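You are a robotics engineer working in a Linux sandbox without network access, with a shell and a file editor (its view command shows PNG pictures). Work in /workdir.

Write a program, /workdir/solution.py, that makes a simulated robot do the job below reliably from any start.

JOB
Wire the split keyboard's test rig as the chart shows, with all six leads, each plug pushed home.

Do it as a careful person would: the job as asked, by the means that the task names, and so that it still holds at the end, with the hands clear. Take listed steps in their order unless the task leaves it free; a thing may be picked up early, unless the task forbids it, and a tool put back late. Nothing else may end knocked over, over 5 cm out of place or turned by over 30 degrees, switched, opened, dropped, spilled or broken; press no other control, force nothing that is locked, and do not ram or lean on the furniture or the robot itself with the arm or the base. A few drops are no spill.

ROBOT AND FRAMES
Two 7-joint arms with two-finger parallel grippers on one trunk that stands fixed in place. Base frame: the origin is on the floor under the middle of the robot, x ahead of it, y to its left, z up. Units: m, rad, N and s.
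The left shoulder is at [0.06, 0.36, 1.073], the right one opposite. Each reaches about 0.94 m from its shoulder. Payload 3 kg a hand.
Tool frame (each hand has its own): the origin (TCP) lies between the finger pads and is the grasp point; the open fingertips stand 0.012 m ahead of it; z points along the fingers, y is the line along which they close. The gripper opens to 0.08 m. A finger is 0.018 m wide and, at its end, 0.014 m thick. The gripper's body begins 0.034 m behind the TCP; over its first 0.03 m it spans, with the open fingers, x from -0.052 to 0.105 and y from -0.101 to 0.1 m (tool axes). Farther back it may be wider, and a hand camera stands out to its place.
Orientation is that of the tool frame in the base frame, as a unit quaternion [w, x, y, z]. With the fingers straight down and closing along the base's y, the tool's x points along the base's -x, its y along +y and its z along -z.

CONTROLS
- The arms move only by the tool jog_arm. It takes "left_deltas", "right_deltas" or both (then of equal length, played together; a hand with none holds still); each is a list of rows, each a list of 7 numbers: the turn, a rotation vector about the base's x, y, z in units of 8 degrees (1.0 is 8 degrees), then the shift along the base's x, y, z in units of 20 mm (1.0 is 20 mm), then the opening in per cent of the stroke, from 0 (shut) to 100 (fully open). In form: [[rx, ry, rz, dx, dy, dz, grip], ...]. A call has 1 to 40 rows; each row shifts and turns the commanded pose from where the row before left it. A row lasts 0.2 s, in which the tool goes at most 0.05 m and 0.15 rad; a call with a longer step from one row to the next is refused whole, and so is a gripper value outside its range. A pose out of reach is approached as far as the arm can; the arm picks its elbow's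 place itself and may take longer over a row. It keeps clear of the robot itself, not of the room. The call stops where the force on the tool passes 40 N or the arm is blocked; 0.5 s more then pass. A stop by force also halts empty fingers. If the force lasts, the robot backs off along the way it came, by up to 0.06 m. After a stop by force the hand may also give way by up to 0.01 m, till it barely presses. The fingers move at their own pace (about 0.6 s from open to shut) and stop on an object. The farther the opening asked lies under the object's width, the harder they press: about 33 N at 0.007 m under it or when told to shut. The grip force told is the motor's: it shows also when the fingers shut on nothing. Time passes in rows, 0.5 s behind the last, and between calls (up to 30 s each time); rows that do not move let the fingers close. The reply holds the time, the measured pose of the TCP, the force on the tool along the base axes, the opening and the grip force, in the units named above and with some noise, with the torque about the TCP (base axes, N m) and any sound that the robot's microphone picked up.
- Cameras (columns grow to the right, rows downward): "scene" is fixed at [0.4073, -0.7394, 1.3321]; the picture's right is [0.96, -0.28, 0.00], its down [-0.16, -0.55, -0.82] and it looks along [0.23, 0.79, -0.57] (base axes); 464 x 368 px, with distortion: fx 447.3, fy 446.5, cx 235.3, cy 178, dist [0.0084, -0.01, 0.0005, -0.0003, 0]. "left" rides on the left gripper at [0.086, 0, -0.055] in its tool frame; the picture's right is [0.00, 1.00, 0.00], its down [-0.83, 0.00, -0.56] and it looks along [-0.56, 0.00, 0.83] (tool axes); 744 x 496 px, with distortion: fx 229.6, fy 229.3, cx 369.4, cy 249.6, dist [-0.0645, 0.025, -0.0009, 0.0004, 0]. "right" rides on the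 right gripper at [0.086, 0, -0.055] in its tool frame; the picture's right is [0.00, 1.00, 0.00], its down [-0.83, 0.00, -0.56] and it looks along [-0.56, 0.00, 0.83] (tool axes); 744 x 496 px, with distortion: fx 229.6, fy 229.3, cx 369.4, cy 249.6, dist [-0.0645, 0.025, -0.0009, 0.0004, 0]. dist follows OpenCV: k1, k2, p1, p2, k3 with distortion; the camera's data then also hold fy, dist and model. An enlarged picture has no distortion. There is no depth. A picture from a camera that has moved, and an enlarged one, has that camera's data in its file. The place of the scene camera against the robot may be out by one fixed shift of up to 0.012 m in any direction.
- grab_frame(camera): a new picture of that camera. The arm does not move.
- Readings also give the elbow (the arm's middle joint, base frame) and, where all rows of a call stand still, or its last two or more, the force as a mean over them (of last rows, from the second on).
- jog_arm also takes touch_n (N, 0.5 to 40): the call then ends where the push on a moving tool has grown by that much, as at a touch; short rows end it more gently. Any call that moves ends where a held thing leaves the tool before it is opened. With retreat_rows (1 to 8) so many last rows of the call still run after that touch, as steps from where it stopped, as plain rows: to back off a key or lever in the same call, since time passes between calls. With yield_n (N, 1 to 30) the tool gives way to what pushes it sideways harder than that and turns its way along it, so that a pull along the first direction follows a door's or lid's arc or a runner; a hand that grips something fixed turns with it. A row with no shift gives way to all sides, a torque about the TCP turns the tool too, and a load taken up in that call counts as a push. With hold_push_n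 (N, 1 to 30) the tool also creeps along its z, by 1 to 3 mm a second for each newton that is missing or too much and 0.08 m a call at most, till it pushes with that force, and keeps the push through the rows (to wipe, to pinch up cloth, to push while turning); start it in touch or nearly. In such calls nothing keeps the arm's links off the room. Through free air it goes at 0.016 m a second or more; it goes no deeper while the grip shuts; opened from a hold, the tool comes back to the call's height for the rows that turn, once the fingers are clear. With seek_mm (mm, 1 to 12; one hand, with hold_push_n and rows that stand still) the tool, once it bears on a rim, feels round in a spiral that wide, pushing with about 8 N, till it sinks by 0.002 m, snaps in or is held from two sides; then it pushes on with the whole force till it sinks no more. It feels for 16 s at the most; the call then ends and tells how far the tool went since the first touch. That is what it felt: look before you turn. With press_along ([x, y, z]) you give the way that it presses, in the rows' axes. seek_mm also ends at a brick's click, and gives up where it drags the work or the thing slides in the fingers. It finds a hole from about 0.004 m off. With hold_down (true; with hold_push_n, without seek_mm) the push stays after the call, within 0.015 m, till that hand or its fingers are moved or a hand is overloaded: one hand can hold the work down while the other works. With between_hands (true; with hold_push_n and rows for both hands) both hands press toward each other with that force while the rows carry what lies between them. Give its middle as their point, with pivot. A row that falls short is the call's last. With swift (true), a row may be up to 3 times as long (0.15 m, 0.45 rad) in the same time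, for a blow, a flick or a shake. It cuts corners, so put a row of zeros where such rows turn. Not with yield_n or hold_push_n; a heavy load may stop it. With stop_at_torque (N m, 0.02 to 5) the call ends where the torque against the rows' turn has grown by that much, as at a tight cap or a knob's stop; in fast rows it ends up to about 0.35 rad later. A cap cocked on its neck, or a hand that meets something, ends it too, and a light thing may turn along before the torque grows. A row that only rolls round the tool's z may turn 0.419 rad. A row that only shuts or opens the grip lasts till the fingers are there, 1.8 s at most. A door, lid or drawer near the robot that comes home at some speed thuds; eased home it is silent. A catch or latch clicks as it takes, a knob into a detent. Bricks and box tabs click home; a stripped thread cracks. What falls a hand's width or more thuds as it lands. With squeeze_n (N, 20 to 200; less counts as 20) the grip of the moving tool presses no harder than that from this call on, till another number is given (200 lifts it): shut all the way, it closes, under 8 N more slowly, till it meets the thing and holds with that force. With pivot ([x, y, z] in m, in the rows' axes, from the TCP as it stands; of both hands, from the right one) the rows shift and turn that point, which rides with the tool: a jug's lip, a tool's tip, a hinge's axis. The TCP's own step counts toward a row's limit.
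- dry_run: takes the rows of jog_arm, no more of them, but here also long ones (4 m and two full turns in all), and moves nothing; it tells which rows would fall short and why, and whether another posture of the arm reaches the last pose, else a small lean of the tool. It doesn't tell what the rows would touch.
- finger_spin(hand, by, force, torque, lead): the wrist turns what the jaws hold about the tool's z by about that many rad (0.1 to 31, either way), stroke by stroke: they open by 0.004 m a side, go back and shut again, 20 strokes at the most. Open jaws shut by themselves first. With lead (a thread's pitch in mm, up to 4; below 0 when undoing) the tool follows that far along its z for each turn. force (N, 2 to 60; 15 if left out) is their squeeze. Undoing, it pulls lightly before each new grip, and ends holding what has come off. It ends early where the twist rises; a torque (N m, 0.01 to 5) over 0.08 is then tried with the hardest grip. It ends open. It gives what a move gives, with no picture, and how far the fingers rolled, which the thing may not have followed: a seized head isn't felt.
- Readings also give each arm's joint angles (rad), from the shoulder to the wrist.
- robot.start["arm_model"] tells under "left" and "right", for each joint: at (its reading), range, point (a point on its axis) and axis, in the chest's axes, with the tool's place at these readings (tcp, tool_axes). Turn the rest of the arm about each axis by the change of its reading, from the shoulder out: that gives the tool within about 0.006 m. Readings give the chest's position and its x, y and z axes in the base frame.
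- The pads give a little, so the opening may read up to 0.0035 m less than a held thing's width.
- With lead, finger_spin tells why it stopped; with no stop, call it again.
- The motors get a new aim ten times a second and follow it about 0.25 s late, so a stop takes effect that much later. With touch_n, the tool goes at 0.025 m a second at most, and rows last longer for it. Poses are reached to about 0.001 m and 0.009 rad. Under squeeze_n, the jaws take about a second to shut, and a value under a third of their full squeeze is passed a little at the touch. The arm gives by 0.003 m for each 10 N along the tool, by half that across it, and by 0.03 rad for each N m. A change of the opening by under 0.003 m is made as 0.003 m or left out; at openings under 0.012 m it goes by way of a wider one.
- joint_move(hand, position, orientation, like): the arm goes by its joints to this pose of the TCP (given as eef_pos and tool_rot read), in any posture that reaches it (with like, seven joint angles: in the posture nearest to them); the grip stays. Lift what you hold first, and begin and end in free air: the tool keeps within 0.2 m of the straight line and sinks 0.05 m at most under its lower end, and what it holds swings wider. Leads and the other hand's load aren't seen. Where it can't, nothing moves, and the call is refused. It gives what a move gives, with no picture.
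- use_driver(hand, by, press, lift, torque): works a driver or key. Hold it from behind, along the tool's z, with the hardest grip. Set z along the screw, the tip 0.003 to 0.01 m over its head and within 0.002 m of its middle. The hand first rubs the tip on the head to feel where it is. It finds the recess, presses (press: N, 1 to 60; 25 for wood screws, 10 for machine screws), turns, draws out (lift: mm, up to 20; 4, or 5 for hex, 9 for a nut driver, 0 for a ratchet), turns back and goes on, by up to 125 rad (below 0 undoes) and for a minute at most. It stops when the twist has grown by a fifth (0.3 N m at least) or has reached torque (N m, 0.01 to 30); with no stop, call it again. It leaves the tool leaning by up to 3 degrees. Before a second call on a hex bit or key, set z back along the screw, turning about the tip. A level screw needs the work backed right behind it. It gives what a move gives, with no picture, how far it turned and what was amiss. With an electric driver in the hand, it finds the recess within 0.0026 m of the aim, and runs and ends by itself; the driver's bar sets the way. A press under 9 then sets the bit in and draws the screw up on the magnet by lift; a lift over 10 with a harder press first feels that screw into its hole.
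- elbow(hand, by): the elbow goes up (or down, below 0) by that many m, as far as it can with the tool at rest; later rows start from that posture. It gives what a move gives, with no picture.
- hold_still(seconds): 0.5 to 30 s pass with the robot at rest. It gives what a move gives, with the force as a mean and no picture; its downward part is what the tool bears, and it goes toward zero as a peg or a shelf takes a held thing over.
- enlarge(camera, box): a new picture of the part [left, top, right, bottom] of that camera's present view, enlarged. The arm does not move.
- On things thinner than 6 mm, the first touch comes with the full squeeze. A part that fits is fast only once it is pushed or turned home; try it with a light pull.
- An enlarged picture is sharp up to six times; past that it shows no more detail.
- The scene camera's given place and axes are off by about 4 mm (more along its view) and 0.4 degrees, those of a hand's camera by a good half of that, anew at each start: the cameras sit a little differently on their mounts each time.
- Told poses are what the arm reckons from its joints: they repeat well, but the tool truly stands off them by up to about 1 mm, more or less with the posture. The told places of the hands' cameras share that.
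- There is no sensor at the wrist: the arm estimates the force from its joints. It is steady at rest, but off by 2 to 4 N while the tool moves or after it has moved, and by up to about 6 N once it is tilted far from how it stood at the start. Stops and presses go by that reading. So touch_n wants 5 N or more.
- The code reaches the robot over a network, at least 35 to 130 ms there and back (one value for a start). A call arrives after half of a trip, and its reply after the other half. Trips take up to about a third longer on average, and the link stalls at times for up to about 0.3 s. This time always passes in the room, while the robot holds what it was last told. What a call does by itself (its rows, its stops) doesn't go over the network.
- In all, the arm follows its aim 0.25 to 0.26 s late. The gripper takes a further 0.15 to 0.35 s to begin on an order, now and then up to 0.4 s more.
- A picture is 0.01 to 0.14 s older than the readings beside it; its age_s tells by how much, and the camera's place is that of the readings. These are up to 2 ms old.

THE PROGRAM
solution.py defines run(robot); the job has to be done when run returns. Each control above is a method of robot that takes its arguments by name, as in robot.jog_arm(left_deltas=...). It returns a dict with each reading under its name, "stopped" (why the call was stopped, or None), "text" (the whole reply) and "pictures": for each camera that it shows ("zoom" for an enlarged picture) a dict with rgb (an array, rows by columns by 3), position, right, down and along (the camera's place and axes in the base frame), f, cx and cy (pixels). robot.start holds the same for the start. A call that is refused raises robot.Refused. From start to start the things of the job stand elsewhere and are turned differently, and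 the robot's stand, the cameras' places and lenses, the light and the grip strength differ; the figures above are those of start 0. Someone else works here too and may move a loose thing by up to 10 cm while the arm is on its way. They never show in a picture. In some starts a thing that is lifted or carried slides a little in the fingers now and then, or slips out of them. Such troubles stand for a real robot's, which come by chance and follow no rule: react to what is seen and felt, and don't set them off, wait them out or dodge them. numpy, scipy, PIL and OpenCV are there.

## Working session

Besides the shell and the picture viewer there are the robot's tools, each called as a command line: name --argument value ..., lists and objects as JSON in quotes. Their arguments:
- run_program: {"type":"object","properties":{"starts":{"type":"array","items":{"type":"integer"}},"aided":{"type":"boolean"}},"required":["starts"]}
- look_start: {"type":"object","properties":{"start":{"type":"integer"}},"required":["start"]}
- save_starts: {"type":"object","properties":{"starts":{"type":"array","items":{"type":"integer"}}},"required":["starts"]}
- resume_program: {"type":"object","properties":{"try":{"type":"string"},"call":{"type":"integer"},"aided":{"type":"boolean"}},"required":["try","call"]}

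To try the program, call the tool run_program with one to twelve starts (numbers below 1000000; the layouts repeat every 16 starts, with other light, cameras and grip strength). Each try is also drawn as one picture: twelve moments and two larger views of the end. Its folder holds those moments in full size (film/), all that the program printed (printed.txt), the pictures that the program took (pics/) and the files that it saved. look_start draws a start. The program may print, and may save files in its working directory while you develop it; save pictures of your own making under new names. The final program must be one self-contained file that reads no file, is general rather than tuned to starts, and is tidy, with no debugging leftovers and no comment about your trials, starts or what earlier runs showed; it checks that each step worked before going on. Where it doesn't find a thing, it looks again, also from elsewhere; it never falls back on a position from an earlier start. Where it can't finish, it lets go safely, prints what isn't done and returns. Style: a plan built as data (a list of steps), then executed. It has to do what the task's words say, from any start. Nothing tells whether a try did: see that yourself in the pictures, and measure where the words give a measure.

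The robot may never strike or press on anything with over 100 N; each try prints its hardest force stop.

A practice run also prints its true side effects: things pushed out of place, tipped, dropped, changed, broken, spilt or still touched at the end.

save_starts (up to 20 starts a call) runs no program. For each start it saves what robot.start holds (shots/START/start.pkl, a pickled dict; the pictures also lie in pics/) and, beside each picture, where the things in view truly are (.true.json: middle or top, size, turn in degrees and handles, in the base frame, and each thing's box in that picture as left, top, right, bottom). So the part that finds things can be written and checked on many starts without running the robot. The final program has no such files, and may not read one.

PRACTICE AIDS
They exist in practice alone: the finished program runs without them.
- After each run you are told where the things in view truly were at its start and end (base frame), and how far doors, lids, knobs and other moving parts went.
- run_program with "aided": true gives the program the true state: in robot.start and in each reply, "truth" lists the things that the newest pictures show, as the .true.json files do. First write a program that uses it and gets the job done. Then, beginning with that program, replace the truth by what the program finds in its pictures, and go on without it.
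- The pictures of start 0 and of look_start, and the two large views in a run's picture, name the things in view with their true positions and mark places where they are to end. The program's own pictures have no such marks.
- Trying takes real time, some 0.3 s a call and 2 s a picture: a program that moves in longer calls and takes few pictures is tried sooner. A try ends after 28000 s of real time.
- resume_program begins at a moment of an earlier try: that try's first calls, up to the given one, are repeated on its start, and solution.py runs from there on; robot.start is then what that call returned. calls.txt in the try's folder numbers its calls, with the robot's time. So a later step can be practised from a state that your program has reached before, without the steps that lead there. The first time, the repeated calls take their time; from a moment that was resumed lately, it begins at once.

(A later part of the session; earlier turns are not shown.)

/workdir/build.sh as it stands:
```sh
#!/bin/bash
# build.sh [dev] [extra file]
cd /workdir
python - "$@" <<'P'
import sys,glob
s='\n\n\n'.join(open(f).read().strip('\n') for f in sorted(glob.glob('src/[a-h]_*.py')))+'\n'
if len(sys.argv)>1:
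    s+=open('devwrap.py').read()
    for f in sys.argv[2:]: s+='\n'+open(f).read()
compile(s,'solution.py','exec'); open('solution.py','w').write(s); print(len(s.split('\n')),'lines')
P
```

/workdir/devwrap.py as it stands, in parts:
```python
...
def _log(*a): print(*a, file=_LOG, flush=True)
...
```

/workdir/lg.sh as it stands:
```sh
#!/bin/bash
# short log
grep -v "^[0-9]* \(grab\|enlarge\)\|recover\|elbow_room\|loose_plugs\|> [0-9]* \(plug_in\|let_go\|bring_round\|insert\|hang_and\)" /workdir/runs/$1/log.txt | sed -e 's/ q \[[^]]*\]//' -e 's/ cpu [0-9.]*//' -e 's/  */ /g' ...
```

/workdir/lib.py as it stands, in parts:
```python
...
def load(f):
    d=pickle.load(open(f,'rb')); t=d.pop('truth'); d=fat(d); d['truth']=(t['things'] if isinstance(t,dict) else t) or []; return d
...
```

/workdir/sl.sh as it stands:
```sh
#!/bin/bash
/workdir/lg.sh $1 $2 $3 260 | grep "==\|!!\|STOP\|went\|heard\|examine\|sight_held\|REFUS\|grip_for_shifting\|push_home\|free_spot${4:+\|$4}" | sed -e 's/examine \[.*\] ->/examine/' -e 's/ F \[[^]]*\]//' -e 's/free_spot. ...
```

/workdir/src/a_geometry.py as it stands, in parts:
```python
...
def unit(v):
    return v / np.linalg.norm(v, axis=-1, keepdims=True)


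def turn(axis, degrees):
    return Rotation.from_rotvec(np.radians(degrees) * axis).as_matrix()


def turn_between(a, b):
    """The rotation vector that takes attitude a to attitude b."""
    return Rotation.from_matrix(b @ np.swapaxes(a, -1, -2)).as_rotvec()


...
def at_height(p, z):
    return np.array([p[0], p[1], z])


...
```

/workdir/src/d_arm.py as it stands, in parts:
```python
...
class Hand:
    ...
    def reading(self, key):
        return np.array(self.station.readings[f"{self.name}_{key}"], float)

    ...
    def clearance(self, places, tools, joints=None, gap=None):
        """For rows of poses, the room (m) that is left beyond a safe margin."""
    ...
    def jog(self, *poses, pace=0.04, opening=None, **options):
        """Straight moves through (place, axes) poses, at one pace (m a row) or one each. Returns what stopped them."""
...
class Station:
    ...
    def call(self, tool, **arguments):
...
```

```bash
cd /workdir && python - <<'E'
import cv2,glob,numpy as np
fs=sorted(glob.glob('runs/013_start50/obs/*.jpg'))[:5]+sorted(glob.glob('runs/013_start44/obs/*.jpg'))
ims=[cv2.resize(cv2.imread(f),(460,368)) for f in fs]
for i,f in zip(ims,fs): cv2.putText(i,f[-20:],(5,20),0,0.6,(255,255,255),2)
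cv2.imwrite('view/a.png',np.vstack([np.hstack(ims[:3]),np.hstack(ims[3:6])]))
E
./sl.sh 013_start50 330 999 | grep -v "examine\|spot\|T7$" | sed -e 's/STOP stopped in row [0-9]* ([a-z]* hand)/STOP/' -e 's/ gap [0-9.]* STOP://' -e 's/ touch//' | grep -v "push True" | cut -c1-100; python - <<'E'
import pickle,glob
d=pickle.load(open(sorted(glob.glob('/workdir/runs/013_start50/dump/*sight_box*'))[1],'rb'))
for t in d['truth'][:8]: print(t)
print({k:v.round(4).tolist() for k,v in d['after'][0][1].items() if k=='x'})
d=pickle.load(open(sorted(glob.glob('/workdir/runs/013_start50/dump/*survey*'))[0],'rb'))
print({k:v.round(4).tolist() for k,v in d['after'][0][1]['sockets'].items()})
E
```

```text
 > 337 ([-3.8565 -0.8499 9.4226] ang 75.1 q0.76)
340 t640 r 3 [0.7859, -0.2259, 0.8043] sank went: [-0.0003, 0.0016, -0.0051]
342 t644 r 12 [0.7873, -0.2264, 0.803] T19
343 t647 r 12 [0.7877, -0.227, 0.7914] T27
344 t649 r 12 [0.788, -0.227, 0.7915] T27
345 t651 r 12 [0.7877, -0.227, 0.7915] T27
346 t653 r 12 [0.7879, -0.227, 0.7915] T34
 > 346 push False
 > 351 ([10.8827 -0.754 3.7831] ang 79.4 q0.67)
 !! take_aim the plug sits too crooked for its socket
 !! insert the plug sits too crooked for its socket
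== 362 red right POWER]
 > 380 ([-4.4808 -0.9762 10.2632] ang 75.5 q0.76)
383 t718 r 3 [0.7844, -0.2274, 0.8041] sank went: [-0.0006, 0.0011, -0.0055]
385 t721 r 12 [0.7862, -0.2274, 0.8035] T19
386 t724 r 12 [0.7865, -0.2273, 0.7915] T27
387 t726 r 12 [0.7865, -0.2271, 0.7914] T27
388 t728 r 12 [0.786, -0.2272, 0.7915] T27
389 t730 r 12 [0.7861, -0.227, 0.7913] T34
 > 389 push False
 > 394 ([10.5319 -0.8358 5.9218] ang 83.8 q0.63)
 !! take_aim the plug sits too crooked for its socket
 !! insert the plug sits too crooked for its socket
397 joint_move REFUSED it found no way there; nothing moved
== 407 white tester USB]
 > 430 ([-4.2107 -0.4149 13.3864] ang 71.3 q0.93)
433 t812 r 3 [0.7809, -0.0114, 0.8035] sank went: [-0.0012, -0.001, -0.0031]
435 t815 r 12 [0.7817, -0.0111, 0.7992] T19 heard: snap
== 437 white left USB]
 > 455 ([-5.6391 -0.1703 12.2211] ang 76.1 q0.97)
458 t859 r 3 [0.7822, 0.1294, 0.8065] sank went: [-0.0018, -0.0015, -0.006]
460 t863 r 12 [0.7825, 0.1293, 0.8011] T19 heard: snap
== 462 yellow tester SCAN L]
 > 486 ([-3.5336 0.6967 12.0037] ang 69.6 q0.80)
489 t922 l 3 [0.7812, 0.0364, 0.8052] sank went: [-0.0024, -0.0003, -0.0088]
491 t925 l 12 [0.7833, 0.0361, 0.8003] T19 heard: snap
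== 493 yellow left SCAN]
 > 511 ([-5.2848 0.8755 11.2224] ang 75.6 q0.85)
514 t963 l 3 [0.7824, 0.1724, 0.8062] sank went: [-0.0007, -0.0009, -0.008]
516 t966 l 12 [0.7834, 0.1723, 0.8012] T19 heard: snap
== 518 yellow tester SCAN R]
 > 542 ([-2.0454 -0.6848 10.8408] ang 74.0 q0.80)
545 t1026 r 3 [0.7823, -0.0558, 0.8034] sank went: [-0.0011, -0.0003, -0.0078]
547 t1030 r 12 [0.7834, -0.0558, 0.7981] T19 heard: snap
== 549 yellow right SCAN]
 > 568 ([-4.4797 -0.3526 10.8559] ang 75.4 q0.80)
571 t1075 r 3 [0.7814, -0.1812, 0.8073] sank went: [-0.0037, 0.0017, -0.0075]
573 t1078 r 12 [0.7841, -0.1817, 0.8013] T19 heard: snap
== 575 blue left LINK]
 > 598 ([-4.1354 -1.0881 12.3581] ang 70.2 q0.76)
601 t1132 r 3 [0.7827, 0.0891, 0.8058] sank went: [0.0, -0.0008, -0.0077]
603 t1135 r 12 [0.7837, 0.0892, 0.8002] T19 heard: snap
== 605 blue right LINK]
 > 623 ([-4.1173 -0.3972 11.2327] ang 78.0 q0.78)
626 t1173 r 3 [0.7819, -0.1112, 0.8043] sank went: [-0.002, -0.0001, -0.0087]
628 t1176 r 12 [0.7835, -0.1109, 0.7995] T19 heard: snap
{'name': 'yellow scan lead', 'centre': [0.58, 0.218, 0.743], 'corners': [[0.664, 0.2, 0.745], [0.663, 0.241, 0.745], [0.509, 0.23, 0.742], [0.51, 0.201, 0.742]], 'top_z': 0.746}
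{'name': 'yellow plug', 'centre': [0.686, 0.242, 0.745], 'size': [0.011, 0.011, 0.05], 'yaw': -88.0, 'tilt': 90, 'foot_top_z': [0.74, 0.751]}
{'name': 'yellow plug', 'centre': [0.687, 0.2, 0.745], 'size': [0.011, 0.011, 0.05], 'yaw': -88.0, 'tilt': 90, 'foot_top_z': [0.74, 0.751]}
{'name': 'red power lead', 'centre': [0.8, 0.106, 0.825], 'corners': [[0.856, 0.036, 0.819], [0.741, 0.195, 0.849], [0.741, 0.195, 0.844], [0.835, 0.014, 0.823]], 'top_z': 0.873}
{'name': 'red plug', 'centre': [0.834, 0.014, 0.794], 'size': [0.012, 0.012, 0.046], 'yaw': 98.0, 'tilt': 3, 'foot_top_z': [0.77, 0.817]}
{'name': 'red plug', 'centre': [0.741, 0.195, 0.824], 'size': [0.012, 0.012, 0.046], 'yaw': -83.0, 'tilt': 1, 'foot_top_z': [0.801, 0.847]}
{'name': 'blue link lead', 'centre': [0.597, 0.046, 0.743], 'corners': [[0.68, 0.024, 0.745], [0.681, 0.065, 0.745], [0.527, 0.062, 0.742], [0.528, 0.029, 0.742]], 'top_z': 0.746}
{'name': 'blue plug', 'centre': [0.704, 0.065, 0.745], 'size': [0.011, 0.011, 0.05], 'yaw': -91.0, 'tilt': 90, 'foot_top_z': [0.74, 0.751]}
{}
{'left POWER': [0.7928, 0.2139, 0.7785], 'tester POWER L': [0.836, 0.0145, 0.7785], 'tester POWER R': [0.8361, -0.034, 0.7785], 'right POWER': [0.7943, -0.2289, 0.7785], 'left SCAN': [0.7928, 0.1737, 0.7785], 'tester SCAN L': [0.7934, 0.0357, 0.7785], 'tester SCAN R': [0.7936, -0.0553, 0.7785], 'right SCAN': [0.7941, -0.1834, 0.7785], 'left USB': [0.7934, 0.1314, 0.7785], 'tester USB': [0.7937, -0.0098, 0.7785], 'left LINK': [0.7931, 0.091, 0.7785], 'right LINK': [0.7938, -0.1108, 0.7785]}
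```

View /workdir/view/a.png

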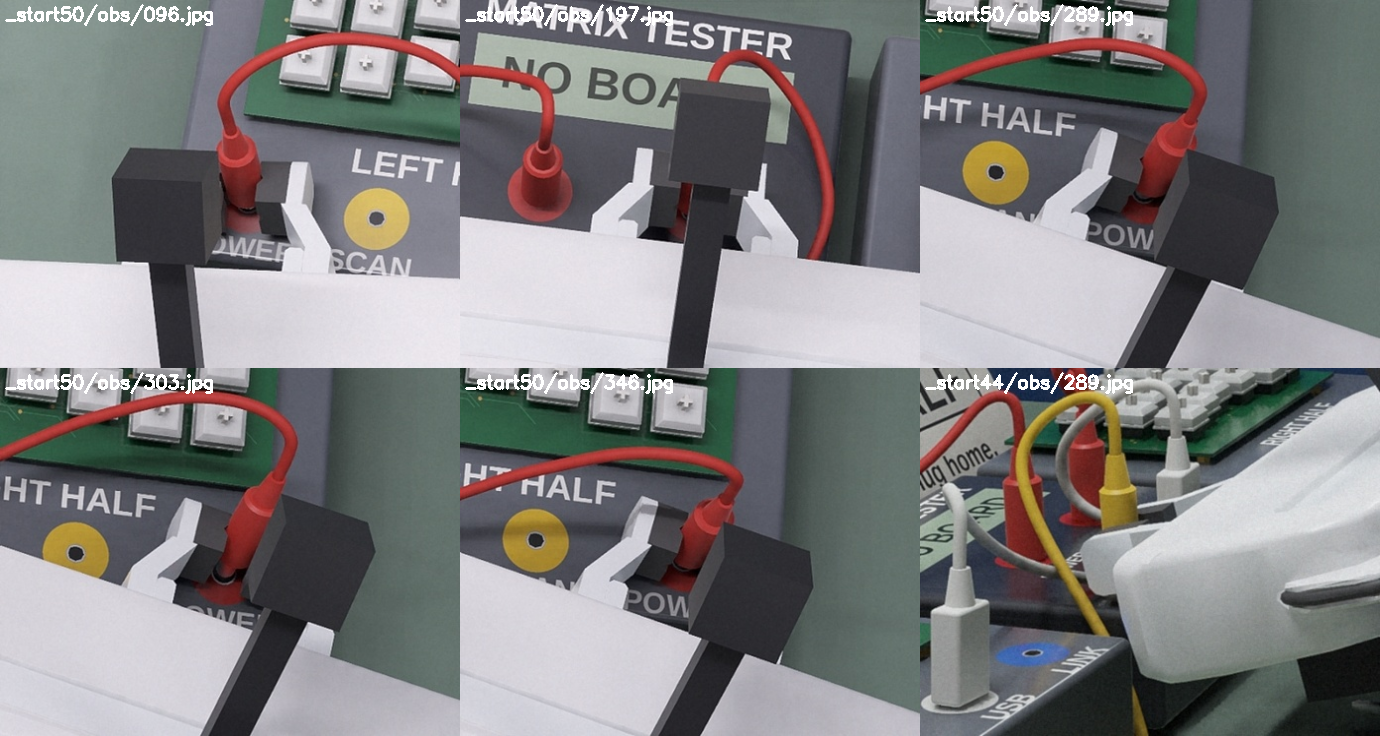

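```bash
cd /workdir && cat > t26.py <<'E'
import pickle,glob,sys,re,numpy as np
from scipy.spatial.transform import Rotation
np.set_printoptions(precision=1,suppress=True,linewidth=200,floatmode='fixed')
L={'red':(.009,.026),'white':(.009,.026),'yellow':(.014,.025),'blue':(.014,.025)}
for run in sys.argv[1:]:
  for R in sorted(glob.glob('runs/'+run)):
    print(R); log=open(R+'/log.txt').read().split('\n')
    calls={int(l.split()[0]):l for l in log if re.match(r'\d+ t\d+',l)}
    boxes=sorted(glob.glob(R+'/dump/*sight_box*'))
    last=pickle.load(open(boxes[-1],'rb'))['truth']
    for f in sorted(glob.glob(R+'/dump/*sight_held*')):
        n=int(f.split('/')[-1][:3]); d=pickle.load(open(f,'rb')); h=d['after'][0][1]; r=h['readings']; nm=h['name']
        P=np.array(r[nm+'_eef_pos']); A=Rotation.from_quat(np.roll(r[nm+'_tool_rot'],-1)).as_matrix()
        pl=h['held'][1]; pin,body=L[pl['colour']]
        c=P+A@(pl['place']+pl['axes'][:,0]*(pin-0.011)/2)
        ts=[t for t in d['truth'] if t['name']==pl['colour']+' plug' and np.linalg.norm(np.array(t['centre'])-c)<0.02]
        b=[x for x in boxes if int(x.split('/')[-1][:3])>n][0]; db=pickle.load(open(b,'rb')); sock=db['args'][1]
        out=[]
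        for k in range(n,n+20):
            l=calls.get(k,'')
            if 'first touch' in l or re.search(r' T(19|27|34|2\d|1[1-9])',l):
                p=np.array(eval(re.search(r'\[[^]]*\]',l).group(0)))
                out.append('%.1f,%.1f,%.1f%s'%(*(p*1000%100),'*' if 'snap' in l else ''))
                if 'snap' in l or len(out)>2: break
        print(n,sock.ljust(14),nm[0],'held err',(c-ts[0]['centre'])*1000 if ts else '-', 'tilt',ts[0]['tilt'] if ts else '-','ahead %.1f'%((A@pl['place'])[0]*1000),' '.join(out))
E
python t26.py '013_start50' '013_start44'
```

```text
runs/013_start50
61 tester POWER L l held err [1.9 0.8 0.8] tilt 2 ahead 9.7 25.7,15.8,5.5 26.9,15.2,4.1 25.8,15.6,98.4*
87 left POWER     l held err [ 1.5 -0.5  1.0] tilt 1 ahead 8.8 86.4,11.6,5.7 87.3,12.0,5.2 86.4,12.1,91.5
101 left POWER     l held err [2.1 0.2 0.6] tilt 12 ahead 9.1 
130 left POWER     l held err [ 0.4 -0.4  2.2] tilt 1 ahead 7.0 86.3,11.4,5.8 89.0,12.3,4.4 88.1,12.3,93.6*
181 tester POWER R r held err [ 1.4 -0.9  3.0] tilt 2 ahead 9.6 25.4,64.0,4.7 27.0,65.5,3.9 28.2,65.4,3.5
188 tester POWER R r held err [ 0.8 -0.2  2.5] tilt 3 ahead 9.1 27.0,65.5,3.9 28.2,65.4,3.5 29.2,65.4,2.2
202 tester POWER R r held err [ 1.8 -0.2 -0.1] tilt 13 ahead 8.1 
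236 tester POWER R r held err [ 0.7 -0.2  1.9] tilt 0 ahead 7.9 27.2,64.3,7.5 27.4,64.5,2.6*
280 right POWER    r held err [1.2 0.0 1.3] tilt 1 ahead 8.8 86.4,73.3,5.5 87.6,73.2,4.8 87.8,72.8,91.6
294 right POWER    r held err [-0.0  0.0 -7.1] tilt 14 ahead 7.7 91.5,72.2,93.3 91.5,72.1,92.2 91.6,72.1,92.2
308 right POWER    r held err [-3.3  0.2  0.2] tilt 25 ahead 5.0 
337 right POWER    r held err [0.6 0.1 2.1] tilt 1 ahead 8.1 85.9,74.1,4.3 87.3,73.6,3.0 87.7,73.0,91.4
351 right POWER    r held err [0.4 0.1 3.4] tilt 6 ahead 6.5 
380 right POWER    r held err [ 1.4 -0.0  1.5] tilt 1 ahead 8.8 84.4,72.6,4.1 86.2,72.6,3.5 86.5,72.7,91.5
394 right POWER    r held err [0.3 0.3 3.1] tilt 10 ahead 8.3 
430 tester USB     r held err [ 1.7 -0.3 -1.7] tilt 0 ahead 11.4 80.9,88.6,3.5 81.7,88.9,99.2*
455 left USB       r held err [ 1.9 -0.2  0.0] tilt 2 ahead 10.4 82.2,29.4,6.5 82.5,29.3,1.1*
486 tester SCAN L  l held err [1.4 0.4 0.0] tilt 3 ahead 10.2 81.2,36.4,5.2 83.3,36.1,0.3*
511 left SCAN      l held err [1.4 0.6 0.3] tilt 1 ahead 9.5 82.4,72.4,6.2 83.4,72.3,1.2*
542 tester SCAN R  r held err - tilt - ahead 9.7 82.3,44.2,3.4 83.4,44.2,98.1*
568 right SCAN     r held err - tilt - ahead 9.3 81.4,18.8,7.3 84.1,18.3,1.3*
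598 left LINK      r held err [ 1.7  0.6 -0.3] tilt 3 ahead 10.4 82.7,89.1,5.8 83.7,89.2,0.2*
623 right LINK     r held err [ 1.9 -0.0  0.9] tilt 2 ahead 9.8 81.9,88.8,4.3 83.5,89.1,99.5*
runs/013_start44
56 tester POWER L r held err [-1.1 -0.1 -0.3] tilt 1 ahead 8.6 75.1,13.3,6.0 75.4,13.6,0.9*
100 left POWER     r held err [-0.1 -0.3  0.7] tilt 1 ahead 8.8 40.0,21.2,3.6 40.6,21.8,98.7*
148 tester POWER R r held err [-1.1  0.6  1.3] tilt 1 ahead 7.9 75.3,66.7,5.1 75.2,66.5,0.5*
194 right POWER    r held err [-1.0 -0.1  0.5] tilt 1 ahead 7.6 31.6,75.8,4.4 32.6,75.5,99.1*
224 tester USB     r held err [-0.1  0.3 -0.5] tilt 1 ahead 9.6 31.3,90.9,4.2 31.4,90.5,99.7*
250 left USB       r held err [ 0.1 -0.3 -2.2] tilt 1 ahead 9.8 33.4,40.9,3.0 33.6,40.6,98.9*
280 tester SCAN L  l held err [-0.8  0.5 -0.2] tilt 2 ahead 8.4 33.7,34.9,4.5 33.6,35.0,3.4 34.0,34.9,93.6
294 tester SCAN L  l held err [-0.6 -0.0 -1.2] tilt 3 ahead 8.3 
369 tester SCAN L  r held err [ 0.4  0.1 -0.4] tilt 8 ahead 9.9 32.0,34.9,3.1 31.5,35.1,98.5 33.0,35.2,94.6*
397 left SCAN      r held err [-0.4  0.3  0.1] tilt 1 ahead 9.6 35.5,81.5,3.0 36.6,81.8,97.9*
426 tester SCAN R  r held err - tilt - ahead 7.1 31.4,45.4,4.2 33.0,45.8,99.3*
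452 right SCAN     r held err - tilt - ahead 8.0 33.2,20.3,4.0 33.1,19.9,98.6*
483 left LINK      r held err [-0.0 -0.1 -0.1] tilt 3 ahead 9.5 30.7,99.8,6.8 31.9,99.9,1.2*
508 right LINK     r held err [0.0 0.7 0.3] tilt 1 ahead 8.0 34.0,91.3,3.7 33.6,90.9,2.5 34.6,90.7,90.9*
```

```bash
cd /workdir && cp -r src old/src_013 && cat > exp.py <<'E'
# ---- experiment: stepwise push
def _press(hand, force, gain):
    st = hand.station
    hand.station.call("hold_still", seconds=0.5)
    start, idle, aim, q0, a0 = hand.place, hand.reading("wrist_force"), hand.place, hand.joints, hand.axes
    for k in range(14):
        step = at_height(gain * (start - hand.place), -0.002)
        aim = aim + step
        hand.jog((hand.place + step, hand.axes), (hand.place + step, hand.axes)) if False else st.call("jog_arm", **{f"{hand.name}_deltas": [[0, 0, 0, *(step / 0.02), 0], [0] * 7, [0] * 7]})
        f = hand.reading("wrist_force") - idle
        _log('   P g%.1f cmd' % gain, ((aim - start) * 1000).round(1), 'meas', ((hand.place - start) * 1000).round(1), 'F', f.round(1), 'rot', np.degrees(turn_between(a0, hand.axes)).round(1), 'dq', (hand.joints - q0).round(3), 'snap' if 'snap' in st.heard else '')
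        if "snap" in st.heard or f[2] > force:
            break
    hand.jog((2 * hand.place - aim, hand.axes))
    _log('   P unloaded', ((hand.place - start) * 1000).round(1), 'F', (hand.reading("wrist_force") - idle).round(1))
_CNT = [0]
def push_home(hand, socket):
    station, mouth = hand.station, hand.station.sockets[socket]
    hand.jog((hand.place - 0.03 * Z, hand.axes), pace=0.002, touch_n=7)
    place, axes = hand.place, hand.axes
    lean = np.degrees(np.arcsin(np.cross(Z, unit(place + axes @ hand.held.rear - mouth)) @ axes[:, 1])) * np.sign(axes[1, 1])
    lean = np.clip(lean, -10, 10); _CNT[0] += 1
    for rock, force, gain in ((0, 22, 0.0 if _CNT[0] % 2 else 0.7), (-4, 22, 0.7), (4, 22, 0.7), (-8, 22, 0.7), (-2, 30, 0.7)):
        if "snap" in station.heard:
            break
        for share in (1, 0.5, 0):
            spin = turn(axes[:, 1] * np.sign(axes[1, 1]), share * (rock - lean))
            start, tool = at_height(mouth + spin @ (place - mouth), hand.place[2]), spin @ axes
            if hand.clearance(start[None] - 0.005 * Z, tool[None])[0] > -0.001:
                break
        hand.jog((start, tool), pace=0.003)
        _log('   P', socket, hand.name, 'lean %.1f rock %d share %.1f' % (lean, rock, share), hand.place, hand.joints)
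        _press(hand, force, gain)
    return "snap" in station.heard
_mp = make_plan
def make_plan():
    p = _mp(); return p[:9] + p[-1:]
E
./build.sh dev exp.py
```

```text
1460 lines
```

run_program --starts '[50,44,43,52]' --aided true

```text
start 50: the program ran to its end; ended at 1116 s after 733 calls; force stops 0; side effects: none; picture: runs/014_start50/film.png
truly, at the start (base frame, m): yellow scan lead middle [0.58, 0.218, 0.743]; yellow plug middle [0.686, 0.242, 0.745], turned -88.0 degrees; yellow plug middle [0.687, 0.2, 0.745], turned -88.0 degrees; red power lead middle [0.599, 0.111, 0.743]; red plug middle [0.703, 0.138, 0.746], turned -87.0 degrees; red plug middle [0.705, 0.096, 0.746], turned -87.0 degrees; blue link lead middle [0.597, 0.046, 0.743]; blue plug middle [0.704, 0.065, 0.745], turned -91.0 degrees; blue plug middle [0.703, 0.023, 0.745], turned -91.0 degrees; white usb lead middle [0.613, -0.085, 0.745]; white plug middle [0.705, -0.034, 0.744], turned -72.0 degrees; white plug middle [0.718, -0.075, 0.744], turned -72.0 degrees; red power lead middle [0.519, -0.074, 0.742]; red plug middle [0.625, -0.062, 0.746], turned -95.0 degrees; red plug middle [0.621, -0.103, 0.746], turned -95.0 degrees; yellow scan lead middle [0.557, -0.216, 0.743]
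truly, at the end (base frame, m): yellow scan lead middle [0.804, 0.111, 0.81]; yellow plug middle [0.791, 0.035, 0.791], turned 79.0 degrees; yellow plug middle [0.791, 0.172, 0.792], turned 17.0 degrees; red power lead middle [0.863, 0.123, 0.825]; red plug middle [0.833, 0.014, 0.793], turned 81.0 degrees; red plug middle [0.792, 0.212, 0.794], turned 112.0 degrees; blue link lead middle [0.597, 0.046, 0.743]; blue plug middle [0.704, 0.065, 0.745], turned -91.0 degrees; blue plug middle [0.703, 0.023, 0.745], turned -91.0 degrees; white usb lead middle [0.784, 0.042, 0.796]; white plug middle [0.791, -0.01, 0.794], turned 90.0 degrees; white plug middle [0.792, 0.13, 0.794], turned 90.0 degrees; red power lead middle [0.889, -0.139, 0.799]; red plug middle [0.833, -0.034, 0.794], turned 84.0 degrees; red plug middle [0.827, -0.253, 0.788], turned -87.0 degrees; yellow scan lead middle [0.557, -0.216, 0.743]
plug the red lead into right POWER: the plug sits too crooked for its socket
plug the red lead into right POWER: the plug sits too crooked for its socket
plug the red lead into right POWER: the plug slipped out of the fingers
Not done: plug the red lead into right POWER

start 44: the program ran to its end; ended at 679 s after 375 calls; force stops 0; side effects: none; picture: runs/014_start44/film.png
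truly, at the start (base frame, m): yellow scan lead middle [0.473, 0.079, 0.742]; yellow plug middle [0.575, 0.117, 0.745], turned -81.0 degrees; yellow plug middle [0.582, 0.076, 0.745], turned -81.0 degrees; red power lead middle [0.574, 0.035, 0.743]; red plug middle [0.681, 0.053, 0.746], turned -99.0 degrees; red plug middle [0.674, 0.012, 0.746], turned -99.0 degrees; blue link lead middle [0.541, -0.046, 0.743]; blue plug middle [0.649, -0.029, 0.745], turned -93.0 degrees; blue plug middle [0.647, -0.071, 0.745], turned -93.0 degrees; white usb lead middle [0.551, -0.206, 0.742]; white plug middle [0.642, -0.151, 0.744], turned -71.0 degrees; white plug middle [0.656, -0.191, 0.744], turned -71.0 degrees; red power lead middle [0.468, -0.177, 0.742]; red plug middle [0.573, -0.158, 0.746], turned -91.0 degrees; red plug middle [0.572, -0.2, 0.746], turned -90.0 degrees; yellow scan lead middle [0.508, -0.306, 0.743]
truly, at the end (base frame, m): yellow scan lead middle [0.74, 0.0, 0.806]; yellow plug middle [0.741, -0.065, 0.791], turned 91.0 degrees; yellow plug middle [0.747, 0.081, 0.791], turned 14.0 degrees; red power lead middle [0.813, 0.023, 0.814]; red plug middle [0.783, -0.086, 0.793], turned 83.0 degrees; red plug middle [0.749, 0.121, 0.793], turned 6.0 degrees; blue link lead middle [0.54, -0.04, 0.743]; blue plug middle [0.649, -0.029, 0.745], turned -93.0 degrees; blue plug middle [0.643, -0.07, 0.746], turned -110.0 degrees; white usb lead middle [0.757, -0.068, 0.807]; white plug middle [0.741, -0.11, 0.794], turned 90.0 degrees; white plug middle [0.744, 0.039, 0.794], turned -93.0 degrees; red power lead middle [0.797, -0.252, 0.811]; red plug middle [0.741, -0.327, 0.793], turned 169.0 degrees; red plug middle [0.783, -0.134, 0.793], turned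 81.0 degrees; yellow scan lead middle [0.508, -0.305, 0.743]
All six leads are plugged in.

start 43: the program ran to its end; ended at 598 s after 329 calls; force stops 0; side effects: none; picture: runs/014_start43/film.png
truly, at the start (base frame, m): yellow scan lead middle [0.513, 0.236, 0.743]; yellow plug middle [0.624, 0.224, 0.745], turned -124.0 degrees; yellow plug middle [0.6, 0.189, 0.745], turned -124.0 degrees; red power lead middle [0.464, 0.059, 0.743]; red plug middle [0.568, 0.086, 0.746], turned -87.0 degrees; red plug middle [0.57, 0.044, 0.746], turned -87.0 degrees; blue link lead middle [0.475, -0.003, 0.743]; blue plug middle [0.583, 0.01, 0.745], turned -94.0 degrees; blue plug middle [0.58, -0.031, 0.745], turned -94.0 degrees; white usb lead middle [0.521, -0.102, 0.742]; white plug middle [0.623, -0.073, 0.744], turned -86.0 degrees; white plug middle [0.626, -0.115, 0.744], turned -86.0 degrees; red power lead middle [0.49, -0.245, 0.743]; red plug middle [0.586, -0.198, 0.746], turned -75.0 degrees; red plug middle [0.596, -0.238, 0.746], turned -75.0 degrees; yellow scan lead middle [0.511, -0.351, 0.743]
truly, at the end (base frame, m): yellow scan lead middle [0.704, 0.08, 0.81]; yellow plug middle [0.691, -0.015, 0.791], turned 81.0 degrees; yellow plug middle [0.696, 0.126, 0.791], turned 41.0 degrees; red power lead middle [0.731, 0.07, 0.821]; red plug middle [0.733, -0.036, 0.793], turned 85.0 degrees; red plug middle [0.695, 0.166, 0.793], turned -24.0 degrees; blue link lead middle [0.475, -0.003, 0.743]; blue plug middle [0.583, 0.01, 0.745], turned -94.0 degrees; blue plug middle [0.58, -0.031, 0.745], turned -94.0 degrees; white usb lead middle [0.697, -0.017, 0.804]; white plug middle [0.691, -0.06, 0.793], turned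 91.0 degrees; white plug middle [0.696, 0.084, 0.794], turned -90.0 degrees; red power lead middle [0.763, -0.188, 0.817]; red plug middle [0.691, -0.277, 0.793], turned 85.0 degrees; red plug middle [0.733, -0.084, 0.793], turned 92.0 degrees; yellow scan lead middle [0.511, -0.351, 0.743]
All six leads are plugged in.

start 52: the program ran to its end; ended at 634 s after 344 calls; force stops 0; side effects: none; picture: runs/014_start52/film.png
truly, at the start (base frame, m): yellow scan lead middle [0.531, 0.312, 0.743]; yellow plug middle [0.638, 0.289, 0.745], turned -113.0 degrees; yellow plug middle [0.621, 0.251, 0.745], turned -113.0 degrees; red power lead middle [0.509, 0.141, 0.743]; red plug middle [0.6, 0.198, 0.746], turned -70.0 degrees; red plug middle [0.614, 0.158, 0.746], turned -70.0 degrees; blue link lead middle [0.52, 0.063, 0.743]; blue plug middle [0.627, 0.104, 0.745], turned -72.0 degrees; blue plug middle [0.62, 0.068, 0.745], turned -73.0 degrees; white usb lead middle [0.511, 0.011, 0.743]; white plug middle [0.605, 0.018, 0.744], turned -105.0 degrees; white plug middle [0.621, -0.019, 0.744], turned -99.0 degrees; red power lead middle [0.529, -0.116, 0.743]; red plug middle [0.624, -0.067, 0.746], turned -74.0 degrees; red plug middle [0.635, -0.107, 0.746], turned -74.0 degrees; yellow scan lead middle [0.556, -0.177, 0.743]
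truly, at the end (base frame, m): yellow scan lead middle [0.752, 0.165, 0.811]; yellow plug middle [0.741, 0.085, 0.791], turned 88.0 degrees; yellow plug middle [0.741, 0.23, 0.791], turned -23.0 degrees; red power lead middle [0.807, 0.169, 0.812]; red plug middle [0.783, 0.064, 0.793], turned 104.0 degrees; red plug middle [0.743, 0.27, 0.794], turned -15.0 degrees; blue link lead middle [0.539, 0.056, 0.744]; blue plug middle [0.627, 0.112, 0.746], turned 130.0 degrees; blue plug middle [0.64, 0.088, 0.746], turned 104.0 degrees; white usb lead middle [0.752, 0.087, 0.808]; white plug middle [0.741, 0.04, 0.793], turned 89.0 degrees; white plug middle [0.738, 0.188, 0.794], turned -94.0 degrees; red power lead middle [0.778, -0.088, 0.821]; red plug middle [0.741, -0.177, 0.794], turned -149.0 degrees; red plug middle [0.783, 0.016, 0.793], turned 81.0 degrees; yellow scan lead middle [0.556, -0.177, 0.743]
All six leads are plugged in.
```

```bash
cd /workdir; grep "^   P" runs/014_start43/log.txt | sed -e 's/ dq \[[^]]*\]//' -e 's/  */ /g' -e 's/\[ /[/g' -e 's/ \]/]/g' | cut -c1-100 | head -72
```

```text
 P tester POWER L left lean -1.7 rock 0 share 1.0 [0.7242 -0.0366 0.8057] [0.607 0.923 -0.014 1.518 
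 P g0.0 cmd [0. 0. -2.] meas [0.1 0.1 0.] F [1.3 0.3 2.8] rot [-0.4 0.1 -0.1] 
 P g0.0 cmd [0. 0. -4.] meas [0.1 0.1 -0.1] F [0.6 0.5 5.9] rot [-0.3 -0. -0.] 
 P g0.0 cmd [0. 0. -6.] meas [0.2 0.1 -0.5] F [-0.7 1.6 7.9] rot [-0.3 -0.2 0.1] 
 P g0.0 cmd [0. 0. -8.] meas [0.1 0.1 -0.9] F [-1.4 2.3 10.2] rot [-0.3 -0.2 0.1] 
 P g0.0 cmd [0. 0. -10.] meas [0.3 0.1 -5.6] F [0.2 1.5 8.4] rot [-0.3 -0.2 0.1] snap
 P unloaded [0.4 0.1 -5.5] F [3.1 -0.6 1.4]
 P left POWER left lean 2.6 rock 0 share 1.0 [0.687 0.1648 0.804] [1.059 0.869 -0.651 1.998 -2.395 0
 P g0.7 cmd [0. 0. -2.] meas [0. 0. 0.] F [-1.7 0.6 5.1] rot [0. 0. 0.2] 
 P g0.7 cmd [0. 0. -4.] meas [-0.1 0. -0.1] F [-3.2 0.9 9.8] rot [0. -0.3 -0.] 
 P g0.7 cmd [0.1 0. -6.] meas [-0.1 0.1 -0.7] F [-4.3 1.7 13.7] rot [0. -0.3 0.2] 
 P g0.7 cmd [0.1 -0.1 -8.] meas [0.1 -0.1 -5.2] F [-3.3 0.9 9.] rot [0. -0.2 0.] snap
 P unloaded [0.2 -0.1 -5.1] F [-1. 0.4 0.8]
 P tester POWER R right lean -0.8 rock 0 share 1.0 [0.7231 -0.0842 0.8066] [0.585 0.791 -0.169 1.74 
 P g0.0 cmd [0. 0. -2.] meas [0. 0. 0.] F [-1.8 -0.6 4.] rot [0. -0.1 -0.] 
 P g0.0 cmd [0. 0. -4.] meas [0. 0. 0.] F [-3. -1.3 8.] rot [-0.1 -0.2 -0.1] 
 P g0.0 cmd [0. 0. -6.] meas [-0.1 0. -0.3] F [-3.9 -1.8 11.2] rot [-0. -0.3 -0.] 
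 P g0.0 cmd [0. 0. -8.] meas [0.1 0.1 -1.1] F [-5.2 -2.2 14.4] rot [-0.1 -0.5 -0.1] 
 P g0.0 cmd [0. 0. -10.] meas [0.1 0.2 -5.2] F [-2.5 0.5 7.8] rot [-0.1 -0.3 -0.1] snap
 P unloaded [0.2 0.2 -5.1] F [-0.2 1.5 0.5]
 P right POWER right lean -0.2 rock 0 share 1.0 [0.6827 -0.2744 0.8039] [0.927 0.819 -0.653 2.112 -2
 P g0.7 cmd [0. 0. -2.] meas [0. 0. 0.] F [-1.6 -0.3 5.] rot [-0. -0.1 0.] 
 P g0.7 cmd [0. 0. -4.] meas [-0.1 0. -0.1] F [-3.1 -0.5 10.] rot [-0. -0.2 0.] 
 P g0.7 cmd [0.1 0. -6.] meas [0.4 0.1 -0.8] F [-5.8 -1.8 14.2] rot [-0.1 -0.3 -0.2] 
 P g0.7 cmd [-0.2 -0.1 -8.] meas [0.1 0.1 -4.7] F [-2. -2.6 7.9] rot [-0. -0.2 0.] snap
 P unloaded [0.3 0.1 -4.7] F [-1.8 -3.1 0.8]
 P tester USB right lean -1.4 rock 0 share 1.0 [0.6807 -0.0605 0.8041] [0.475 0.74 0.061 1.93 -2.525
 P g0.0 cmd [0. 0. -2.] meas [0.3 0.2 0.2] F [-2.8 -1.4 7.7] rot [-0.2 0.2 -0.1] 
 P g0.0 cmd [0. 0. -4.] meas [0.3 0.2 0.2] F [-3.7 -1.9 9.9] rot [-0.3 -0. -0.] 
 P g0.0 cmd [0. 0. -6.] meas [0.2 0.5 -0.7] F [-4.1 -1.8 14.7] rot [-0.3 -0. -0.] 
 P g0.0 cmd [0. 0. -8.] meas [0.1 0.6 -5.1] F [-1.8 -1.8 11.] rot [-0.2 -0. -0.1] snap
 P unloaded [0.2 0.6 -5.1] F [0.6 -0.5 3.3]
 P left USB right lean 1.6 rock 0 share 1.0 [0.6854 0.0847 0.8045] [0.721 0.948 0.017 1.573 -2.204 0
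 P g0.7 cmd [0. 0. -2.] meas [0. 0. 0.] F [-1.2 -0.8 3.8] rot [0. 0. 0.] 
 P g0.7 cmd [0. 0. -4.] meas [-0.1 0. 0.] F [-2.5 -1.9 7.6] rot [0. -0.3 0.] 
 P g0.7 cmd [0.1 0. -6.] meas [-0.1 0. -0.2] F [-3.7 -2.9 11.2] rot [-0. -0.3 -0.2] 
 P g0.7 cmd [0.1 0. -8.] meas [0. 0.2 -0.5] F [-7.1 -5.5 15.1] rot [-0. -0.3 -0.2] 
 P g0.7 cmd [0.1 -0.1 -10.] meas [0. 0.1 -5.] F [-3.8 -1.3 10.4] rot [0.1 -0.3 -0.1] snap
 P unloaded [0.1 0.1 -4.9] F [-0.4 1.5 0.]
 P tester SCAN L left lean 3.4 rock 0 share 1.0 [0.6822 -0.016 0.8061] [0.559 0.848 0.115 1.778 -2.3
 P g0.0 cmd [0. 0. -2.] meas [0. 0. 0.] F [-0.2 0.1 3.] rot [-0.1 -0.2 0.1] 
 P g0.0 cmd [0. 0. -4.] meas [-0.1 0. 0.] F [-1.1 0.6 6.9] rot [-0.1 -0.3 0.1] 
 P g0.0 cmd [0. 0. -6.] meas [-0.1 0. -0.5] F [-2. 1.5 10.2] rot [-0.1 -0.3 0.1] 
 P g0.0 cmd [0. 0. -8.] meas [0.1 0.2 -0.9] F [-3. 1.9 12.6] rot [-0.1 -0.5 0.1] 
 P g0.0 cmd [0. 0. -10.] meas [0.1 0.3 -5.3] F [-2.1 0.8 10.5] rot [-0.1 -0.3 0.2] snap
 P unloaded [0.3 0.3 -5.2] F [1.3 -1.6 1.2]
 P left SCAN left lean 5.5 rock 0 share 0.5 [0.6878 0.1258 0.8038] [1.066 0.892 -0.593 1.981 -2.426 
 P g0.7 cmd [0. 0. -2.] meas [0. 0. 0.] F [-2.7 0.1 5.3] rot [-0.1 -0. 0.1] 
 P g0.7 cmd [0. 0. -4.] meas [0. 0. -0.5] F [-3.5 0.9 8.3] rot [-0.1 -0.1 0.1] 
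 P g0.7 cmd [0. 0. -6.] meas [0.4 -0.2 -1.2] F [-3.9 1.1 11.5] rot [-0.1 -0.2 0.2] 
 P g0.7 cmd [-0.3 0.1 -8.] meas [0. 0.1 -1.8] F [-2.1 -0.2 14.8] rot [-0.2 -0.5 0.1] 
 P g0.7 cmd [-0.3 0.1 -10.] meas [0.9 -0.2 -2.9] F [-2.9 -1. 17.1] rot [-0.1 -0.5 0.2] 
 P g0.7 cmd [-0.9 0.2 -12.] meas [0.9 -0.3 -3.2] F [-1.9 -0.5 20.6] rot [-0.1 -0.7 0.2] 
 P g0.7 cmd [-1.5 0.4 -14.] meas [1.3 0. -6.5] F [0.4 -1.6 17.9] rot [-0.3 -1.1 0.] snap
 P unloaded [1.6 0. -6.3] F [-0.5 -1.1 4.]
```

```bash
cd /workdir && grep "^   P" runs/014_start50/log.txt | sed -e 's/ dq \[[^]]*\]//' -e 's/ rot \[[^]]*\]//' -e 's/  */ /g' -e 's/\[ /[/g' -e 's/ \]/]/g' -e 's/^ P //' -e 's/g0\.[07] //' | cut -c1-80 | awk '/lean/{n++} n>=2 && n<=9' | head -90
```

```text
tester POWER L left lean -0.3 rock -4 share 1.0 [0.8276 0.0144 0.8022] [0.48 1.1
cmd [0. 0. -2.] meas [-0.1 0. 0.] F [-0.1 0.3 2.6] 
cmd [0.1 0. -4.] meas [-0.2 0. 0.] F [-1.5 1. 5.8] 
cmd [0.2 0. -6.] meas [-0.2 0. -0.1] F [-2.7 1.6 9.] 
cmd [0.4 0. -8.] meas [-0.2 0. -0.1] F [-6.4 2.8 12.8] 
cmd [0.5 0. -10.] meas [-0.2 0. -0.2] F [-7.7 3.6 15.9] 
cmd [0.6 0. -12.] meas [-0.2 0. -0.5] F [-8.9 4.1 18.7] 
cmd [0.8 0. -14.] meas [0. 0. -0.8] F [-9.8 4.7 21.7] 
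cmd [0.8 0. -16.] meas [0.4 0. -1.] F [-10.4 4.7 23.4] 
unloaded [0.4 0.2 -0.9] F [1.1 -1.3 -0.6]
tester POWER L left lean -0.3 rock 4 share 1.0 [0.8293 0.0148 0.8025] [0.421 1.1
cmd [0. 0. -2.] meas [0. 0. 0.] F [-2. 0.6 3.4] 
cmd [0. 0. -4.] meas [0. 0. 0.] F [-3.1 1.2 6.5] 
cmd [0. 0. -6.] meas [0. 0. 0.] F [-4.3 1.9 9.8] 
cmd [0. 0. -8.] meas [-0.1 -0.1 0.] F [-5.5 2.6 12.9] 
cmd [0.1 0.1 -10.] meas [-0.1 -0.1 0.] F [-6.7 3.2 16.1] 
cmd [0.1 0.1 -12.] meas [-0.1 -0.1 0.] F [-7.8 3.8 19.1] 
cmd [0.2 0.2 -14.] meas [-0.1 -0.2 -0.1] F [-8.9 4.5 22.3] 
unloaded [0.1 -0.2 0.] F [-0.9 -0.5 0.1]
tester POWER L left lean -0.3 rock -8 share 1.0 [0.8242 0.0146 0.802] [0.529 1.1
cmd [0. 0. -2.] meas [-0.1 0. 0.] F [-1.7 1.7 2.8] 
cmd [0.1 0. -4.] meas [-0.1 0. 0.] F [-3.2 2.5 6.1] 
cmd [0.1 0. -6.] meas [-0.1 -0.1 -0.5] F [-6.5 3.5 9.3] 
cmd [0.2 0.1 -8.] meas [-0.1 0.2 -1.] F [-7.2 2.4 11.5] 
cmd [0.3 -0.1 -10.] meas [0.1 0.1 -5.3] F [-6.1 2.9 8.] snap
unloaded [0.1 0.1 -5.3] F [0.6 -1.2 -1.]
left POWER left lean -4.2 rock 0 share 1.0 [0.7833 0.2128 0.8062] [0.775 0.969 -
cmd [0. 0. -2.] meas [-0.1 0. 0.] F [-2.6 0.2 4.7] 
cmd [0.1 0. -4.] meas [-0.1 0. -0.1] F [-3.8 0.6 8.7] 
cmd [0.1 0. -6.] meas [0. -0.1 -0.5] F [-5.1 0.3 11.6] 
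cmd [0.1 0.1 -8.] meas [0.2 -0.1 -1.] F [-5.2 0.3 14.7] 
cmd [0. 0.1 -10.] meas [0.5 -0.2 -5.1] F [-2.8 2.2 11.9] snap
unloaded [0.6 -0.2 -5.] F [1. 1.1 1.6]
tester POWER R right lean -2.8 rock 0 share 1.0 [0.826 -0.0355 0.8052] [0.389 1.
cmd [0. 0. -2.] meas [0. 0. 0.] F [1.9 1.1 0.8] 
cmd [0. 0. -4.] meas [0.2 0. -0.2] F [-0.9 -1.6 5.2] 
cmd [0. 0. -6.] meas [0.4 0.1 -0.4] F [-1.4 -1.5 7.5] 
cmd [0. 0. -8.] meas [0.9 0.2 -0.5] F [-2.5 -2.2 10.3] 
cmd [0. 0. -10.] meas [1.4 0.2 -0.7] F [-1.9 -2.2 13.] 
cmd [0. 0. -12.] meas [1.4 0.2 -0.9] F [-2.3 -2.6 15.8] 
cmd [0. 0. -14.] meas [2.1 0.1 -1.2] F [-2.8 -3.1 18.4] 
cmd [0. 0. -16.] meas [2.3 0. -1.4] F [-1.9 -2.8 20.] 
cmd [0. 0. -18.] meas [3.1 0.1 -2.2] F [-1.6 -2.8 22.7] 
unloaded [3.5 0.2 -2.] F [0.8 -0.4 0.1]
tester POWER R right lean -2.8 rock -4 share 1.0 [0.8269 -0.0356 0.8036] [0.419 
cmd [0. 0. -2.] meas [0. -0.1 0.] F [-1.5 0.5 2.1] 
cmd [0. 0.1 -4.] meas [0. 0. 0.] F [-3. -1.6 5.7] 
cmd [0. 0.1 -6.] meas [-0.1 0. -0.3] F [-4.1 -2.4 8.4] 
cmd [0.1 0.1 -8.] meas [-0.1 -0.1 -0.9] F [-4.9 -1.5 11.4] 
cmd [0.1 0.1 -10.] meas [-0.1 0. -1.2] F [-6. -3.1 13.2] 
cmd [0.2 0.1 -12.] meas [-0.2 0.1 -1.6] F [-7.4 -3.9 16.3] 
cmd [0.4 0.1 -14.] meas [-0.5 0.3 -5.6] F [-9.7 -2.3 13.6] snap
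unloaded [-0.7 0.3 -5.5] F [-2.2 -0.2 0.5]
right POWER right lean -1.2 rock 0 share 1.0 [0.7845 -0.2265 0.8052] [0.607 0.90
cmd [0. 0. -2.] meas [-0.1 0. -0.1] F [-0.3 0.2 3.9] 
cmd [0.1 0. -4.] meas [-0.1 0. -0.1] F [-1.8 -0.2 7.8] 
cmd [0.1 0. -6.] meas [0.3 0.1 -0.1] F [-5.3 -1.1 12.6] 
cmd [-0.1 -0.1 -8.] meas [0.4 0. -0.2] F [-4.4 -1. 15.8] 
cmd [-0.4 -0.1 -10.] meas [1. -0.1 -0.7] F [-3.5 -2.5 19.3] 
cmd [-1.1 -0. -12.] meas [1.6 -0.2 -1.4] F [-3.1 -2.8 21.4] 
cmd [-2.2 0.1 -14.] meas [1.6 -0.3 -1.8] F [-0.2 -2.2 22.9] 
unloaded [2. -0.3 -1.7] F [1.2 -1.5 1.7]
right POWER right lean -1.2 rock -4 share 1.0 [0.7851 -0.2264 0.804] [0.625 0.92
cmd [0. 0. -2.] meas [0. 0. 0.] F [-2.8 0.6 5.] 
cmd [0. 0. -4.] meas [0. 0. 0.] F [-4.4 0. 9.1] 
cmd [0. 0. -6.] meas [-0.1 0. 0.] F [-5.9 -0.3 13.2] 
cmd [0.1 0. -8.] meas [-0.2 0. -0.5] F [-7.3 -0.6 16.4] 
cmd [0.2 0. -10.] meas [-0.1 0. -1.] F [-8.8 -1. 20.5] 
cmd [0.3 0. -12.] meas [0.1 0.1 -1.8] F [-9.2 -1.1 22.7] 
unloaded [0.2 0.1 -1.7] F [-1.8 -0.3 2.9]
```

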